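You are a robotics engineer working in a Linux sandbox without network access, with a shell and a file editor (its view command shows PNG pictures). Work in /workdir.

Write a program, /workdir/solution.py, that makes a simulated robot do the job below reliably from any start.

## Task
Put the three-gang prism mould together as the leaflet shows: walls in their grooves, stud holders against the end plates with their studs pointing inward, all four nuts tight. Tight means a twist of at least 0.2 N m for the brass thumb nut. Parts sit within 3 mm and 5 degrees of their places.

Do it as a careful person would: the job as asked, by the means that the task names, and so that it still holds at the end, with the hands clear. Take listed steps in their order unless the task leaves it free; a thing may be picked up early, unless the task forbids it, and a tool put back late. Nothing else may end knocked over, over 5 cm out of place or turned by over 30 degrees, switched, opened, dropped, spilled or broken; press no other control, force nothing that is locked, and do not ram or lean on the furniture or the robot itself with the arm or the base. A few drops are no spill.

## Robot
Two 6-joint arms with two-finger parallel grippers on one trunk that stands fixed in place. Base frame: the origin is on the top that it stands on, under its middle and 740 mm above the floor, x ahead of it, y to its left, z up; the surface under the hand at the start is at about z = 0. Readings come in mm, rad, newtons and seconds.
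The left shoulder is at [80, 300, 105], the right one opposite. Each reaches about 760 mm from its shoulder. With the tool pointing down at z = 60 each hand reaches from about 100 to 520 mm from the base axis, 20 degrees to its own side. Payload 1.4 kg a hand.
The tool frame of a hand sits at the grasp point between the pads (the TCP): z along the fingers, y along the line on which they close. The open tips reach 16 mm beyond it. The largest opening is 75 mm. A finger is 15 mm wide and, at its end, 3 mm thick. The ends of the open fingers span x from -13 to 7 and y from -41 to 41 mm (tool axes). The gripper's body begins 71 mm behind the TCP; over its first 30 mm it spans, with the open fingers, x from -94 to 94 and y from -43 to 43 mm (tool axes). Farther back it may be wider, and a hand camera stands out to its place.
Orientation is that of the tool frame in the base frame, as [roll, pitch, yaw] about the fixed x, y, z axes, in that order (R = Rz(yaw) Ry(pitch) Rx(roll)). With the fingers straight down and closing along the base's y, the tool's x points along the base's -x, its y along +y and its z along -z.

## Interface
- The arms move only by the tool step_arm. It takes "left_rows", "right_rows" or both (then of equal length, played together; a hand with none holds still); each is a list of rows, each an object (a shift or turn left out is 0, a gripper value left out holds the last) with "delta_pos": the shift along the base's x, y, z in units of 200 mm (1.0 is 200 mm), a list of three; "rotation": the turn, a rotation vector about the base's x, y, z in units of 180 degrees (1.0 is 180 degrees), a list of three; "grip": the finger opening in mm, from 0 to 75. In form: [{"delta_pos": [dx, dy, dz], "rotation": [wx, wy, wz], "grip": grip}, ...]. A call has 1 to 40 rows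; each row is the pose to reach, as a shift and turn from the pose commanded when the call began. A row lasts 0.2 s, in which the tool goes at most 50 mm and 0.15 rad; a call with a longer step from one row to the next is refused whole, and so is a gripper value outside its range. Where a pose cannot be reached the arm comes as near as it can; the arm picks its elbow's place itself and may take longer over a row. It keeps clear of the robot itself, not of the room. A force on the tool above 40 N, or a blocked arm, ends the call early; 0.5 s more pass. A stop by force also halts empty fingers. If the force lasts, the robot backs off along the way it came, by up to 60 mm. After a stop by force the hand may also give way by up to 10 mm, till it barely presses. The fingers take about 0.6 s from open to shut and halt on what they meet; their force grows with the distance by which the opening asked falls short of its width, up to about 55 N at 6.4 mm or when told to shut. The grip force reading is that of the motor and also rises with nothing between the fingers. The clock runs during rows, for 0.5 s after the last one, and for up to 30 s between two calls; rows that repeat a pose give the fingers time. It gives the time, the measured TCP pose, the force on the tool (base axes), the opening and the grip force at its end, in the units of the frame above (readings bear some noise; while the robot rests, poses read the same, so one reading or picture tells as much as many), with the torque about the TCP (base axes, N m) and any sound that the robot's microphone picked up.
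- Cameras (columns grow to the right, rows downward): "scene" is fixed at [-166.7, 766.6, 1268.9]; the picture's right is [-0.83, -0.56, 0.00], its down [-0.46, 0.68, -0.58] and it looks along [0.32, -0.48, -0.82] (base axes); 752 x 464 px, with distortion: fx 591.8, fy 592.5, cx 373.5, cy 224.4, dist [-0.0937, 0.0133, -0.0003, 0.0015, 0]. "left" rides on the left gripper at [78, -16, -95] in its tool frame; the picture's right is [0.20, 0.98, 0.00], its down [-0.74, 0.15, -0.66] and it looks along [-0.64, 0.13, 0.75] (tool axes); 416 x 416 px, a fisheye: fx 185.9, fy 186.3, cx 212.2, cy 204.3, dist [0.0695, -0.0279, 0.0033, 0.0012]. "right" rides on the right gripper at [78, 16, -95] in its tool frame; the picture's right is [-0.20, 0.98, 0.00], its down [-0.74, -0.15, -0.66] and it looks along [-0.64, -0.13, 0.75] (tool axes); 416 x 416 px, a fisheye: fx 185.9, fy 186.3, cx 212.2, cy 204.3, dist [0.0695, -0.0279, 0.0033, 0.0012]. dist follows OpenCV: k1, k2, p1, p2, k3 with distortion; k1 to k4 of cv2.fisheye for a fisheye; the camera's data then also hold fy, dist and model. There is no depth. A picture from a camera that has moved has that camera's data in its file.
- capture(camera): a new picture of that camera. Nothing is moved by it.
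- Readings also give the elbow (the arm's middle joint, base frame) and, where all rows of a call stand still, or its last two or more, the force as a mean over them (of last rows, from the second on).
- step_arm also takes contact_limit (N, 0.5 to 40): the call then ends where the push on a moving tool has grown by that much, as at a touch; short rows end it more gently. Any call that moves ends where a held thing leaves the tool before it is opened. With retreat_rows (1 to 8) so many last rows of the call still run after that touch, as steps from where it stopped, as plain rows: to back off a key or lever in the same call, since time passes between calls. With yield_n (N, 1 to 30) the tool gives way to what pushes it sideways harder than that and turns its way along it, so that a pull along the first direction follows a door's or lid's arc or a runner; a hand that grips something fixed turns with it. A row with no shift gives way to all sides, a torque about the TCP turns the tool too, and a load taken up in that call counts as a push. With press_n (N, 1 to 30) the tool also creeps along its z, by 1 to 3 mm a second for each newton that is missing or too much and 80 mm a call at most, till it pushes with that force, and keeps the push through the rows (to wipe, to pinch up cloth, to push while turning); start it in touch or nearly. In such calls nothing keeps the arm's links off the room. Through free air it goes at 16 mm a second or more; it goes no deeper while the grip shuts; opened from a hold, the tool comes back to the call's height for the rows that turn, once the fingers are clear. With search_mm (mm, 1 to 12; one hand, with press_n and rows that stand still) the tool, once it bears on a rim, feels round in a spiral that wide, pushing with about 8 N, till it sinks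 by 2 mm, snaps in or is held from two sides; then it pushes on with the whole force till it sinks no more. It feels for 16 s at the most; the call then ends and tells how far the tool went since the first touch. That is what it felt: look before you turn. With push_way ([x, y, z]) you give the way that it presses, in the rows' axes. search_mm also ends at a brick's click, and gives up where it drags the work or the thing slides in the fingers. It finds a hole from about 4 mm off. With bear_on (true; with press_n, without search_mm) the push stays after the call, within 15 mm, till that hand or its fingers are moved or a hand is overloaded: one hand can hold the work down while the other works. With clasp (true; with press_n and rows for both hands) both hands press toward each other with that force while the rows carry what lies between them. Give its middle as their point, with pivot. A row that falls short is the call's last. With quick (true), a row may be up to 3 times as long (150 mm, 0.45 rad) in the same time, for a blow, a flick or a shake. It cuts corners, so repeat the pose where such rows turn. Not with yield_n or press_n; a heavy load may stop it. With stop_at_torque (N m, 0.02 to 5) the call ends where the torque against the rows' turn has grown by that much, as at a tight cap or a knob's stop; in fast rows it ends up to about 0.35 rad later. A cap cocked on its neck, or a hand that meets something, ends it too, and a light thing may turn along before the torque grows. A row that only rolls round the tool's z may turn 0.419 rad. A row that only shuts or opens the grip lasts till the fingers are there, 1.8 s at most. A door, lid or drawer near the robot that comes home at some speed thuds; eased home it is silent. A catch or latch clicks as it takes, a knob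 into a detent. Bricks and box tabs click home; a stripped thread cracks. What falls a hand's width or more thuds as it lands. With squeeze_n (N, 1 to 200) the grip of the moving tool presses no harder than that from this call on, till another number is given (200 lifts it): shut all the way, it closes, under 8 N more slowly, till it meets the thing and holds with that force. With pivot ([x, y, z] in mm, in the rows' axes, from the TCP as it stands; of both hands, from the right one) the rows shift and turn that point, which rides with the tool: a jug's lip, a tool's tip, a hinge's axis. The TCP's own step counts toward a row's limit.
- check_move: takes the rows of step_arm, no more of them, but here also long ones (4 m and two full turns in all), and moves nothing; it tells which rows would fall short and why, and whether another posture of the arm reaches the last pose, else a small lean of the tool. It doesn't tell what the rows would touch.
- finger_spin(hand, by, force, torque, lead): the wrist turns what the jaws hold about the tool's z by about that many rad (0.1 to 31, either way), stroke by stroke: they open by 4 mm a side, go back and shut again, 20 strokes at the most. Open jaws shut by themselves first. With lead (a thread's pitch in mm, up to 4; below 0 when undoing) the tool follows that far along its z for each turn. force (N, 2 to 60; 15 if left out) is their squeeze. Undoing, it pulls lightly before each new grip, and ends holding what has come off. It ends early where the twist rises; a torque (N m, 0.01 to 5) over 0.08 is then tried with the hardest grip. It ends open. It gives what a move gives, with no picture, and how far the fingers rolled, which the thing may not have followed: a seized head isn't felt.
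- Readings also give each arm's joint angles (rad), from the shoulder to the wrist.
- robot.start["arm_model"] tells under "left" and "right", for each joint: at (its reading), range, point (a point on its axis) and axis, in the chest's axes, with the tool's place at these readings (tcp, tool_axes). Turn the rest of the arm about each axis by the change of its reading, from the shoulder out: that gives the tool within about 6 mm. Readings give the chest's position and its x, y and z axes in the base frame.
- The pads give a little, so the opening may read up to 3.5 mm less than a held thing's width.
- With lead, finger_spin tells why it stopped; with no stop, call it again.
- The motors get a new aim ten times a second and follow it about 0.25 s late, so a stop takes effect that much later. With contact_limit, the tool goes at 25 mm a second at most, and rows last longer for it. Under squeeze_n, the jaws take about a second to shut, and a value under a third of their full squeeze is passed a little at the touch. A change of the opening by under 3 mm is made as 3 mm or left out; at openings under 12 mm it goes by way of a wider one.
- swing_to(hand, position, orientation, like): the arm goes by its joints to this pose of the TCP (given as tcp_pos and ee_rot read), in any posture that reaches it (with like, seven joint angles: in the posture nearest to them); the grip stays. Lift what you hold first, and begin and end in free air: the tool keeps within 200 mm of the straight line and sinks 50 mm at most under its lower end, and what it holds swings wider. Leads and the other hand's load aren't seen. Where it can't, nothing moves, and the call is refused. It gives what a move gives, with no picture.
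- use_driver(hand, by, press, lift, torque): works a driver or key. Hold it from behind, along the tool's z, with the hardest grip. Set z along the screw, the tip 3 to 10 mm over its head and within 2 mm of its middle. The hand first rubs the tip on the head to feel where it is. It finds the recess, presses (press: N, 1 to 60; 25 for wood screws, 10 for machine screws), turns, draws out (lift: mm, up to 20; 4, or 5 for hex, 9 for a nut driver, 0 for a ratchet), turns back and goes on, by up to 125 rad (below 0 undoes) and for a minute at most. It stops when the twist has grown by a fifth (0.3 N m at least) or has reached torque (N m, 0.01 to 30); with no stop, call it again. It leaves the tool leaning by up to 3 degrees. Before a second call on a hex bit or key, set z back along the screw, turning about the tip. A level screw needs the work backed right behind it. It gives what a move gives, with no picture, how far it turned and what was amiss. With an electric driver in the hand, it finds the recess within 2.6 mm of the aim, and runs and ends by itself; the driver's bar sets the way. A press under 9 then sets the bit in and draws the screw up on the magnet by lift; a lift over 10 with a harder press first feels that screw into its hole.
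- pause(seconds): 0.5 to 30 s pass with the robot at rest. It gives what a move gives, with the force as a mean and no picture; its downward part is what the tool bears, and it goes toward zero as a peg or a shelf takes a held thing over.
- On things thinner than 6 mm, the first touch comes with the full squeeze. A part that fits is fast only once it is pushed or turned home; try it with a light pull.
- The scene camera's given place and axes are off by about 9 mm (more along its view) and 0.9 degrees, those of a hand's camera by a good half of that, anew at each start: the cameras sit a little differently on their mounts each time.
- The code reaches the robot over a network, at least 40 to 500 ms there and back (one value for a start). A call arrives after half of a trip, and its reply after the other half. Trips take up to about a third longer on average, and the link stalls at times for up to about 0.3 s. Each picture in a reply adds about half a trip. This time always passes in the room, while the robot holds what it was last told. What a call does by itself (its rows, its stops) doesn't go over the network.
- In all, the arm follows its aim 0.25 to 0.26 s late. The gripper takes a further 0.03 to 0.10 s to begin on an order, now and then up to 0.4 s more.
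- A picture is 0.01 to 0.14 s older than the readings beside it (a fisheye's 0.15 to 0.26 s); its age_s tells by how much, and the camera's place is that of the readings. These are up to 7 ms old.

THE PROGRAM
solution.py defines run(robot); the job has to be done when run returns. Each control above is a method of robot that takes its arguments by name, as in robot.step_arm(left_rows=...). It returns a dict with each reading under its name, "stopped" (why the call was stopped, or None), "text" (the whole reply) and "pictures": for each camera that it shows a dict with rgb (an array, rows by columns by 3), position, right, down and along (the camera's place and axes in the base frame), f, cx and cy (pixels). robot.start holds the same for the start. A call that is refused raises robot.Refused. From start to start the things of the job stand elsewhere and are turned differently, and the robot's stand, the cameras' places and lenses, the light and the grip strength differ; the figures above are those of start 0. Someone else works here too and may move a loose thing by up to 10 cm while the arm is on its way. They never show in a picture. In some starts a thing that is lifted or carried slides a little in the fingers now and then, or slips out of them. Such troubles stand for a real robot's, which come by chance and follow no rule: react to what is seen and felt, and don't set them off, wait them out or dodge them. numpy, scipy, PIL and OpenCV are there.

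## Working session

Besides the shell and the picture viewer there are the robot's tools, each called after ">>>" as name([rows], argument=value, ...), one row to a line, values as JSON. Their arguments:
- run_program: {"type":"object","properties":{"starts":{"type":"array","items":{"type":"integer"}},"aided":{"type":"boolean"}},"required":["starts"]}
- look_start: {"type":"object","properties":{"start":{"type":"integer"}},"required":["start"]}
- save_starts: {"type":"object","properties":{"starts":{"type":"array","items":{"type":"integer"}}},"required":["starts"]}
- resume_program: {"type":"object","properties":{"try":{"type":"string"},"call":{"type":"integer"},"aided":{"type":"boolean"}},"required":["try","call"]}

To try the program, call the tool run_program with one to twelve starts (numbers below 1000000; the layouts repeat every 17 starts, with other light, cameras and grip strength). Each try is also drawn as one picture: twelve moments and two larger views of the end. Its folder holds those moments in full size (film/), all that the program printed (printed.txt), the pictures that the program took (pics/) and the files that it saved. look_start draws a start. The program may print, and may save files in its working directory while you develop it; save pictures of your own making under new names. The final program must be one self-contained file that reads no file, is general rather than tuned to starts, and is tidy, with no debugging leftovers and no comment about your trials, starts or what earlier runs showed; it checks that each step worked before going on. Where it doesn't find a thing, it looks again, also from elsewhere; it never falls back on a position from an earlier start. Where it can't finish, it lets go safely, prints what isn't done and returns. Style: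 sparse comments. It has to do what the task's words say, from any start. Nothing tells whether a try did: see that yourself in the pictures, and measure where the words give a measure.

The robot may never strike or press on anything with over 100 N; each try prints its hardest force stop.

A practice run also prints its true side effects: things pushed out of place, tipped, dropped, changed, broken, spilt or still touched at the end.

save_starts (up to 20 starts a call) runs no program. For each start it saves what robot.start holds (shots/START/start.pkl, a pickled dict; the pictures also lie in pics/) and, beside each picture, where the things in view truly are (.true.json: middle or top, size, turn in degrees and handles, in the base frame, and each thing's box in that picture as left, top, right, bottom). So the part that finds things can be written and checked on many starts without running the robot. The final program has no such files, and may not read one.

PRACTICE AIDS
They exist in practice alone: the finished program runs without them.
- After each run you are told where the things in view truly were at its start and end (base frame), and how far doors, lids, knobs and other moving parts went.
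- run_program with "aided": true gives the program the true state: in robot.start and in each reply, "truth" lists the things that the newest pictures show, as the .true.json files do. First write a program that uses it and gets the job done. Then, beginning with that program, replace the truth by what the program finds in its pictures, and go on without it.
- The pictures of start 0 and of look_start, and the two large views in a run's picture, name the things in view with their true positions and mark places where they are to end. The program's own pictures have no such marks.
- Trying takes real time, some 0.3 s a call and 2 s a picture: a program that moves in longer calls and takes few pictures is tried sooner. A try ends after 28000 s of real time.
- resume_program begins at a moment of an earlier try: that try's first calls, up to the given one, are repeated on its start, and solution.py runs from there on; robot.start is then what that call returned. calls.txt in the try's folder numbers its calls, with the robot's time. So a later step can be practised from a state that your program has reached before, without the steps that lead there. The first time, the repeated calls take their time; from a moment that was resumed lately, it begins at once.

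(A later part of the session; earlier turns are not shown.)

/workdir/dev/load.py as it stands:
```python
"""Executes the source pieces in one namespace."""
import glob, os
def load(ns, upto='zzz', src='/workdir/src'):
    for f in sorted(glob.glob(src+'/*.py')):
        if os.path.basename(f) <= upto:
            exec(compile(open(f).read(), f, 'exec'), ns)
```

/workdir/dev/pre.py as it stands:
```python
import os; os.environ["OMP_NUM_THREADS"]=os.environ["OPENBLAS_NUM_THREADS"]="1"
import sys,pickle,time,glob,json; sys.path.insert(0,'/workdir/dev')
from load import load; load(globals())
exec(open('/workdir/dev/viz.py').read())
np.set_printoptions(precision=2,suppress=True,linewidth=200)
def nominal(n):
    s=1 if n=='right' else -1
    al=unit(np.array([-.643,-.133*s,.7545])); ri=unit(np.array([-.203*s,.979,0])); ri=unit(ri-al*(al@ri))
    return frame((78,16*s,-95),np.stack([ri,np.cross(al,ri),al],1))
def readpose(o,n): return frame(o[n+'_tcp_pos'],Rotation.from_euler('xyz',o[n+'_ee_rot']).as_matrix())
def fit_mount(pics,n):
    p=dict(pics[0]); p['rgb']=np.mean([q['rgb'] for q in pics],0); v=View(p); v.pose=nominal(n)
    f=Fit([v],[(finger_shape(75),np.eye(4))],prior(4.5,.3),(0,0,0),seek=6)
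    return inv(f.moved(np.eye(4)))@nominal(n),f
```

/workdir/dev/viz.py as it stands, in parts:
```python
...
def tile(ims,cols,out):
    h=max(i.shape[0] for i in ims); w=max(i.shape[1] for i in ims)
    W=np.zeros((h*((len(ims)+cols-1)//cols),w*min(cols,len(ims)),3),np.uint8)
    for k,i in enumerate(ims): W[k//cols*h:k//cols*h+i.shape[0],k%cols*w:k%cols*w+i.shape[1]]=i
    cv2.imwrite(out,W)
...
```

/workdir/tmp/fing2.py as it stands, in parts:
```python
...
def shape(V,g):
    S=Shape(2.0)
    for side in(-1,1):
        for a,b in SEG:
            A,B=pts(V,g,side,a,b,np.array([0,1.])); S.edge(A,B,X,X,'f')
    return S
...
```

```bash
cd /workdir; for d in runs/027*; do echo $d; grep -Ev "route|adjust|mount" $d/log.txt | cut -c1-200; done
```

```text
runs/027_start18
[1 1s] TEXT left hand out of reach, approached as far as the arm can: row 4 (row 4: joint 4 at its end (1 is at the shoulder); short by 12.0 mm and 0.017 rad)
[3 4s] TEXT right hand out of reach, approached as far as the arm can: row 7 (row 7: joint 4 at its end (1 is at the shoulder); short by 9.0 mm and 0.052 rad)
[7 6s] leaflet [(0.45, 562.0, -89.0), (0.33, 611.0, 34.0), (0.29, 437.0, -145.0)]
[10 12s] leaflet [(0.45, 562.0, -89.0), (0.37, 630.0, 7.0), (0.33, 611.0, 34.0)]
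[12 19s] TEXT right hand out of reach, approached as far as the arm can: row 11 (row 11: joint 4 at its end (1 is at the shoulder); short by 20.0 mm and 0.122 rad)
[13 19s] leaflet [(0.58, 527.0, -82.0), (0.45, 562.0, -89.0), (0.37, 630.0, 7.0)]
[15 23s] STOPPED stopped in row 4 (right hand): the arm was blocked; the commanded pose is now the measured one
[15 23s] TEXT the right forearm leant on something, up to 24 N | stops so far: 1 | stopped in row 4 (right hand): the arm was blocked; the commanded pose is now the measured one
[16 24s] TEXT stops so far: 1
runs/027_start20
[1 2s] TEXT left hand out of reach, approached as far as the arm can: row 6 (row 6: joint 4 at its end (1 is at the shoulder); short by 39.0 mm and 0.07 rad)
[3 4s] TEXT right hand out of reach, approached as far as the arm can: row 6 (row 6: joint 4 at its end (1 is at the shoulder); short by 38.0 mm and 0.087 rad)
[7 6s] leaflet [(0.44, 638.0, -49.0), (0.41, 618.0, -193.0), (0.38, 756.0, -136.0)]
[10 12s] leaflet [(0.44, 638.0, -49.0), (0.41, 618.0, -193.0), (0.38, 756.0, -136.0)]
[13 19s] leaflet [(0.79, 622.0, -49.0), (0.44, 638.0, -49.0), (0.41, 618.0, -193.0)]
[16 28s] TEXT right hand out of reach, approached as far as the arm can: row 12 (row 12: joint 4 at its end (1 is at the shoulder); short by 11.0 mm and 0.017 rad)
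[17 28s] base [(0.59, 0.4, 161, 535.0, -24.0, 8.0), (0.56, 0.65, 132, 614.0, 25.0, 55.0), (0.54, 0.41, 121, 557.0, -134.0, -4.0), (0.92, 0.41, 137, 427.0, -77.0, 15.0), (0.83, 0.45, 130, 426.0, -42.0,
[20 35s] base [(0.61, 0.43, 94, 570.0, -106.0, 1.0), (0.6, 0.7, 106, 342.0, -59.0, -7.0), (0.56, 0.47, 129, 362.0, -62.0, -3.0), (0.92, 0.45, 149, 402.0, -61.0, -0.0), (0.83, 0.45, 144, 389.0, -61.0, 
[23 45s] base [(0.74, 0.99, 95, 380.0, -116.0, -11.0), (0.56, 0.64, 142, 391.0, -100.0, -0.0), (0.53, 0.99, 95, 380.0, -116.0, -11.0), (0.92, 0.34, 143, 413.0, -61.0, 6.0), (0.83, 0.39, 131, 413.0, -6
[40 78s] TEXT right hand out of reach, approached as far as the arm can: row 15 (row 15: joint 4 at its end (1 is at the shoulder); short by 7.0 mm and 0.052 rad)
[47 86s] error right [  0.28 -18.07 -25.81 -67.05 -13.95  61.32   1.63   3.41   3.14   5.72] [ 0.01 -0.   -0.82] [403.54 -73.72] 97.36
[49 95s] TEXT left hand out of reach, approached as far as the arm can: row 11 (row 11: joint 4 at its end (1 is at the shoulder); short by 19.0 mm and 0.052 rad)
[55 107s] TEXT left hand out of reach, approached as far as the arm can: row 11 (row 11: joint 4 at its end (1 is at the shoulder); short by 7.0 mm and 0.105 rad)
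[61 119s] TEXT left hand out of reach, approached as far as the arm can: row 12 (row 12: joint 4 at its end (1 is at the shoulder); short by 6.0 mm and 0.052 rad)
[67 129s] error left [ -2.37 -20.28 -14.13 -80.31  17.46   8.76   0.65   5.23   0.76   3.48] [-0.8   0.35  4.07] [405.93 -76.46] 96.95
[67 129s] explore 66.01 282.60
[70 138s] explore 50.86 203.49
[71 141s] TEXT right hand out of reach, approached as far as the arm can: row 14 (row 14: joint 4 at its end (1 is at the shoulder); short by 20.0 mm and 0.035 rad)
[72 141s] explore 48.91 202.68
[73 143s] TEXT right hand out of reach, approached as far as the arm can: row 2 (row 2: joint 4 at its end (1 is at the shoulder); short by 31.0 mm and 0.035 rad)
[74 144s] TEXT left hand out of reach, approached as far as the arm can: row 4 (row 4: joint 4 at its end (1 is at the shoulder); short by 4.0 mm and 0.122 rad)
[75 144s] explore 27.41 149.11
[76 146s] TEXT left hand out of reach, approached as far as the arm can: row 3 (row 3: joint 4 at its end (1 is at the shoulder); short by 11.0 mm and 0.035 rad)
[77 146s] explore 28.57 139.41
[78 149s] TEXT left hand out of reach, approached as far as the arm can: row 12 (row 12: joint 4 at its end (1 is at the shoulder); short by 6.0 mm and 0.035 rad)
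[79 149s] explore 30.60 115.24
[80 150s] TEXT left hand out of reach, approached as far as the arm can: row 1 (row 1: joint 4 at its end (1 is at the shoulder); short by 8.0 mm and 0.017 rad)
[81 150s] explore 22.13 114.94
[82 151s] TEXT left hand out of reach, approached as far as the arm can: row 2 (row 2: the arm would meet the robot's body; short by 8.0 mm and 0.105 rad)
[83 151s] explore 27.77 114.91
[84 153s] TEXT left hand out of reach, approached as far as the arm can: row 5 (row 5: joint 4 at its end (1 is at the shoulder); short by 3.0 mm and 0.07 rad)
[85 153s] explore 25.47 109.87
[86 154s] TEXT left hand out of reach, approached as far as the arm can: row 3 (row 3: the arm would meet the robot's body; short by 4.0 mm and 0.087 rad)
[88 155s] explore 35.13 109.71
runs/027_start30
[1 2s] TEXT left hand out of reach, approached as far as the arm can: row 6 (row 6: joint 4 at its end (1 is at the shoulder); short by 20.0 mm and 0.035 rad)
[3 4s] TEXT right hand out of reach, approached as far as the arm can: row 6 (row 6: joint 4 at its end (1 is at the shoulder); short by 28.0 mm and 0.052 rad)
[7 6s] leaflet [(0.65, 562.0, 17.0), (0.39, 565.0, 161.0), (0.23, 620.0, -106.0)]
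[11 12s] base [(0.66, 0.94, 112, 325.0, -16.0, -12.0), (0.51, 0.44, 165, 560.0, -90.0, 67.0), (0.45, 0.67, 91, 298.0, 6.0, -0.0), (1.11, 0.94, 112, 325.0, -16.0, -12.0), (0.98, 0.94, 112, 325.0, -16.0
[12 15s] TEXT left hand out of reach, approached as far as the arm can: row 8 (row 8: joint 4 at its end (1 is at the shoulder); short by 12.0 mm and 0.122 rad)
[18 26s] TEXT left hand out of reach, approached as far as the arm can: row 13 (row 13: joint 4 at its end (1 is at the shoulder); short by 5.0 mm and 0.035 rad)
[25 35s] error left [ -0.14 -27.84 -24.25 -23.69  35.    24.16   1.45   4.75   9.43  12.2 ] [-0.   -0.   -1.23] [358.53 -18.9 ] 92.59
[26 38s] TEXT left hand out of reach, approached as far as the arm can: row 8 (row 8: joint 4 at its end (1 is at the shoulder); short by 11.0 mm and 0.017 rad)
[40 64s] TEXT right hand out of reach, approached as far as the arm can: row 2 (row 2: joint 4 at its end (1 is at the shoulder); short by 7.0 mm and 0.035 rad)
[45 70s] error right [ 12.85   0.49 -32.43 -41.82  30.94  56.05   0.54   5.36   3.76  11.71] [-1.36 -0.44  4.23] [357.63 -20.49] 92.16
[45 70s] explore 71.50 265.45
[46 75s] TEXT right hand out of reach, approached as far as the arm can: row 15 (row 15: joint 4 at its end (1 is at the shoulder); short by 12.0 mm and 0.07 rad)
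[47 75s] explore 52.46 204.96
[50 81s] explore 37.55 146.13
[52 85s] explore 31.56 110.10
[54 93s] TEXT right hand out of reach, approached as far as the arm can: row 11 (row 11: joint 4 at its end (1 is at the shoulder); short by 17.0 mm and 0.122 rad)
[55 93s] explore 26.79 89.64
[57 95s] explore 19.52 77.52
[59 104s] TEXT right hand out of reach, approached as far as the arm can: row 14 (row 14: joint 6 at its end (1 is at the shoulder); short by 7.0 mm and 0.14 rad)
[60 104s] explore 13.04 51.83
[62 112s] TEXT right hand out of reach, approached as far as the arm can: row 8 (row 8: joint 4 at its end (1 is at the shoulder); short by 14.0 mm and 0.122 rad)
[63 112s] explore 13.38 48.19
[64 114s] TEXT right hand out of reach, approached as far as the arm can: row 6 (row 6: joint 4 at its end (1 is at the shoulder); short by 11.0 mm and 0.052 rad)
[65 114s] explore 13.59 47.74
[67 116s] explore 13.71 42.52
[68 119s] TEXT right hand out of reach, approached as far as the arm can: row 9 (row 9: joint 4 at its end (1 is at the shoulder); short by 4.0 mm and 0.017 rad)
[69 119s] explore 10.65 40.08
[71 122s] explore 10.35 34.26
[72 125s] TEXT right hand out of reach, approached as far as the arm can: row 14 (row 14: the arm can't take that pose from this posture; short by 19.0 mm and 0.052 rad)
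[74 127s] explore 9.48 34.26
[76 130s] explore 9.75 34.26
[77 132s] TEXT right hand out of reach, approached as far as the arm can: row 9 (row 9: joint 4 at its end (1 is at the shoulder); short by 4.0 mm and 0.105 rad)
[78 133s] TEXT right hand out of reach, approached as far as the arm can: row 1 (row 1: joint 4 at its end (1 is at the shoulder); short by 5.0 mm and 0.105 rad)
[79 133s] explore 7.84 34.26
[80 137s] TEXT right hand out of reach, approached as far as the arm can: row 12 (row 12: the arm can't take that pose from this posture; short by 11.0 mm and 0.035 rad)
[82 143s] TEXT left hand out of reach, approached as far as the arm can: row 16 (row 16: joint 4 at its end (1 is at the shoulder); short by 7.0 mm and 0.07 rad)
[83 143s] explore 6.32 22.26
[84 147s] TEXT left hand out of reach, approached as far as the arm can: row 13 (row 13: joint 4 at its end (1 is at the shoulder); short by 38.0 mm and 0.105 rad)
[86 148s] TEXT left hand out of reach, approached as far as the arm can: row 3 (row 3: joint 4 at its end (1 is at the shoulder); short by 36.0 mm and 0.07 rad)
[88 149s] CHECKPOINT 88
[88 149s] cpu 9.50 106.01
```

```bash
cd /workdir; python - <<'E'
exec(open('/workdir/dev/pre.py').read())
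R=lambda p,h=400:(lambda i:cv2.resize(i,(i.shape[1]*h//i.shape[0],h),interpolation=cv2.INTER_AREA))(cv2.imread(p))
g=sorted(glob.glob('runs/027_start20/dbg/*first*.jpg')); print(g)
tile([np.hstack([R(p) for p in g[2:5]]),np.hstack([R(p) for p in sorted(glob.glob('runs/027_start18/dbg/*first*.jpg'))[::2]])],1,'tmp/a.png')
E
```

```text
['runs/027_start20/dbg/0007_first.jpg', 'runs/027_start20/dbg/0010_first.jpg', 'runs/027_start20/dbg/0013_first.jpg', 'runs/027_start20/dbg/0017_first.jpg', 'runs/027_start20/dbg/0020_first.jpg', 'runs/027_start20/dbg/0023_first.jpg']
```

View /workdir/tmp/a.png

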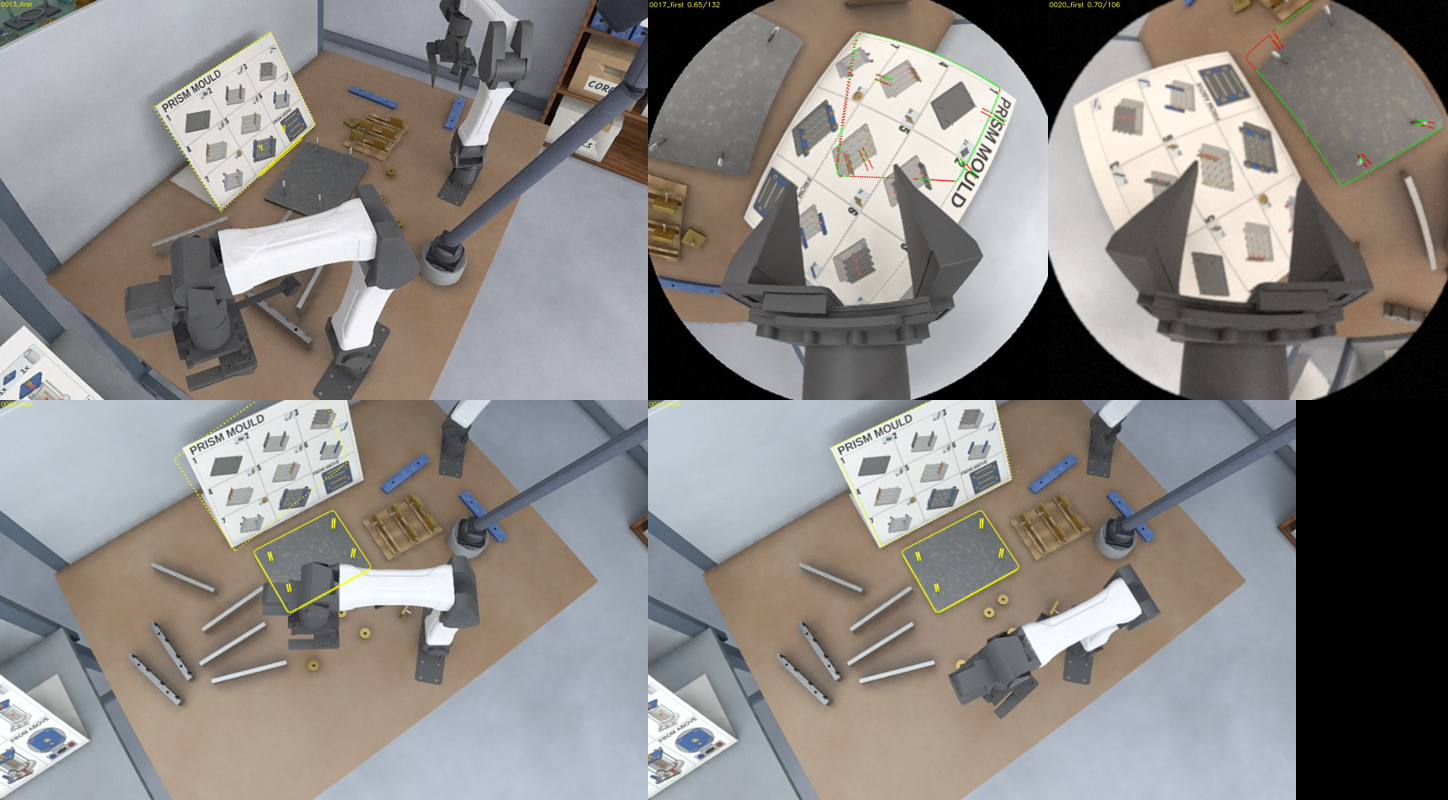

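```bash
cd /workdir && ls -la . src dev && wc -l src/*.py dev/*.py && cat solution.py
```

```text
.:
total 40
drwxr-xr-x  9 agent agent 4096 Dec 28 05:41 .
drwxr-xr-x 22 root  root  4096 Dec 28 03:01 ..
drwxr-xr-x  3 agent agent 4096 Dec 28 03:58 dev
drwxr-xr-x  2 agent agent 4096 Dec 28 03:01 pics
drwxr-xr-x 35 agent agent 4096 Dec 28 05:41 runs
drwxr-xr-x 19 agent agent 4096 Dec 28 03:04 shots
-rw-r--r--  1 agent agent  467 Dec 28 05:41 solution.py
drwxr-xr-x  2 agent agent 4096 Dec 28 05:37 src
drwxr-xr-x  3 agent agent 4096 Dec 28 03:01 start0
drwxr-xr-x  2 agent agent 4096 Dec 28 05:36 tmp

dev:
total 52
drwxr-xr-x 3 agent agent 4096 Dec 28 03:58 .
drwxr-xr-x 9 agent agent 4096 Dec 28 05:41 ..
drwxr-xr-x 2 agent agent 4096 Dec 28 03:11 __pycache__
-rw-r--r-- 1 agent agent 2232 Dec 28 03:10 exp.py
-rw-r--r-- 1 agent agent 1467 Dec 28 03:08 geo0.py
-rw-r--r-- 1 agent agent 5491 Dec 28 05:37 hooks.py
-rwxr-xr-x 1 agent agent  165 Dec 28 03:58 lg.sh
-rw-r--r-- 1 agent agent  255 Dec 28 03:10 load.py
-rw-r--r-- 1 agent agent 1733 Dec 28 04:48 phys.py
-rw-r--r-- 1 agent agent  854 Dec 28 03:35 pre.py
-rw-r--r-- 1 agent agent  860 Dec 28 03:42 sheet.py
-rw-r--r-- 1 agent agent 2142 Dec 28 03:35 viz.py

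src:
total 96
drwxr-xr-x 2 agent agent  4096 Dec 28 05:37 .
drwxr-xr-x 9 agent agent  4096 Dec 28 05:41 ..
-rw-r--r-- 1 agent agent  5572 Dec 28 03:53 a_geometry.py
-rw-r--r-- 1 agent agent  7736 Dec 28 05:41 b_shapes.py
-rw-r--r-- 1 agent agent 14960 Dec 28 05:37 c_view.py
-rw-r--r-- 1 agent agent  7628 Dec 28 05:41 cc_hunt.py
-rw-r--r-- 1 agent agent  7793 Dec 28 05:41 d_arm.py
-rw-r--r-- 1 agent agent  5893 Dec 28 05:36 e_plan.py
-rw-r--r-- 1 agent agent 10016 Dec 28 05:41 f_bench.py
-rw-r--r-- 1 agent agent  5840 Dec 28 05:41 fa_survey.py
-rw-r--r-- 1 agent agent 10957 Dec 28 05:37 g_handle.py
  164 src/a_geometry.py
  177 src/b_shapes.py
  289 src/c_view.py
  124 src/cc_hunt.py
  150 src/d_arm.py
  109 src/e_plan.py
  193 src/f_bench.py
   98 src/fa_survey.py
  196 src/g_handle.py
   44 dev/exp.py
   26 dev/geo0.py
   84 dev/hooks.py
    6 dev/load.py
   33 dev/phys.py
   14 dev/pre.py
   13 dev/sheet.py
   40 dev/viz.py
 1760 total
exec(open('/workdir/dev/phys.py').read())
def run(robot):
    remember(robot); b = Handler(Spy(robot))
    for a in b.arms: b.park(a); b.find_mount(a)
    b.first_look()
    for a in sorted(b.arms, key=lambda a: a.parked): b.calibrate(a)
    P = b.table()
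    for k in range(16):
        if b.explore(P, b.wanted(P)) < 5: break
    for a in b.arms: b.park(a)
    b.views.append(b.look()); checkpoint(b, True); log('cpu', time.process_time(), time.time() - DEV['t0'])
```

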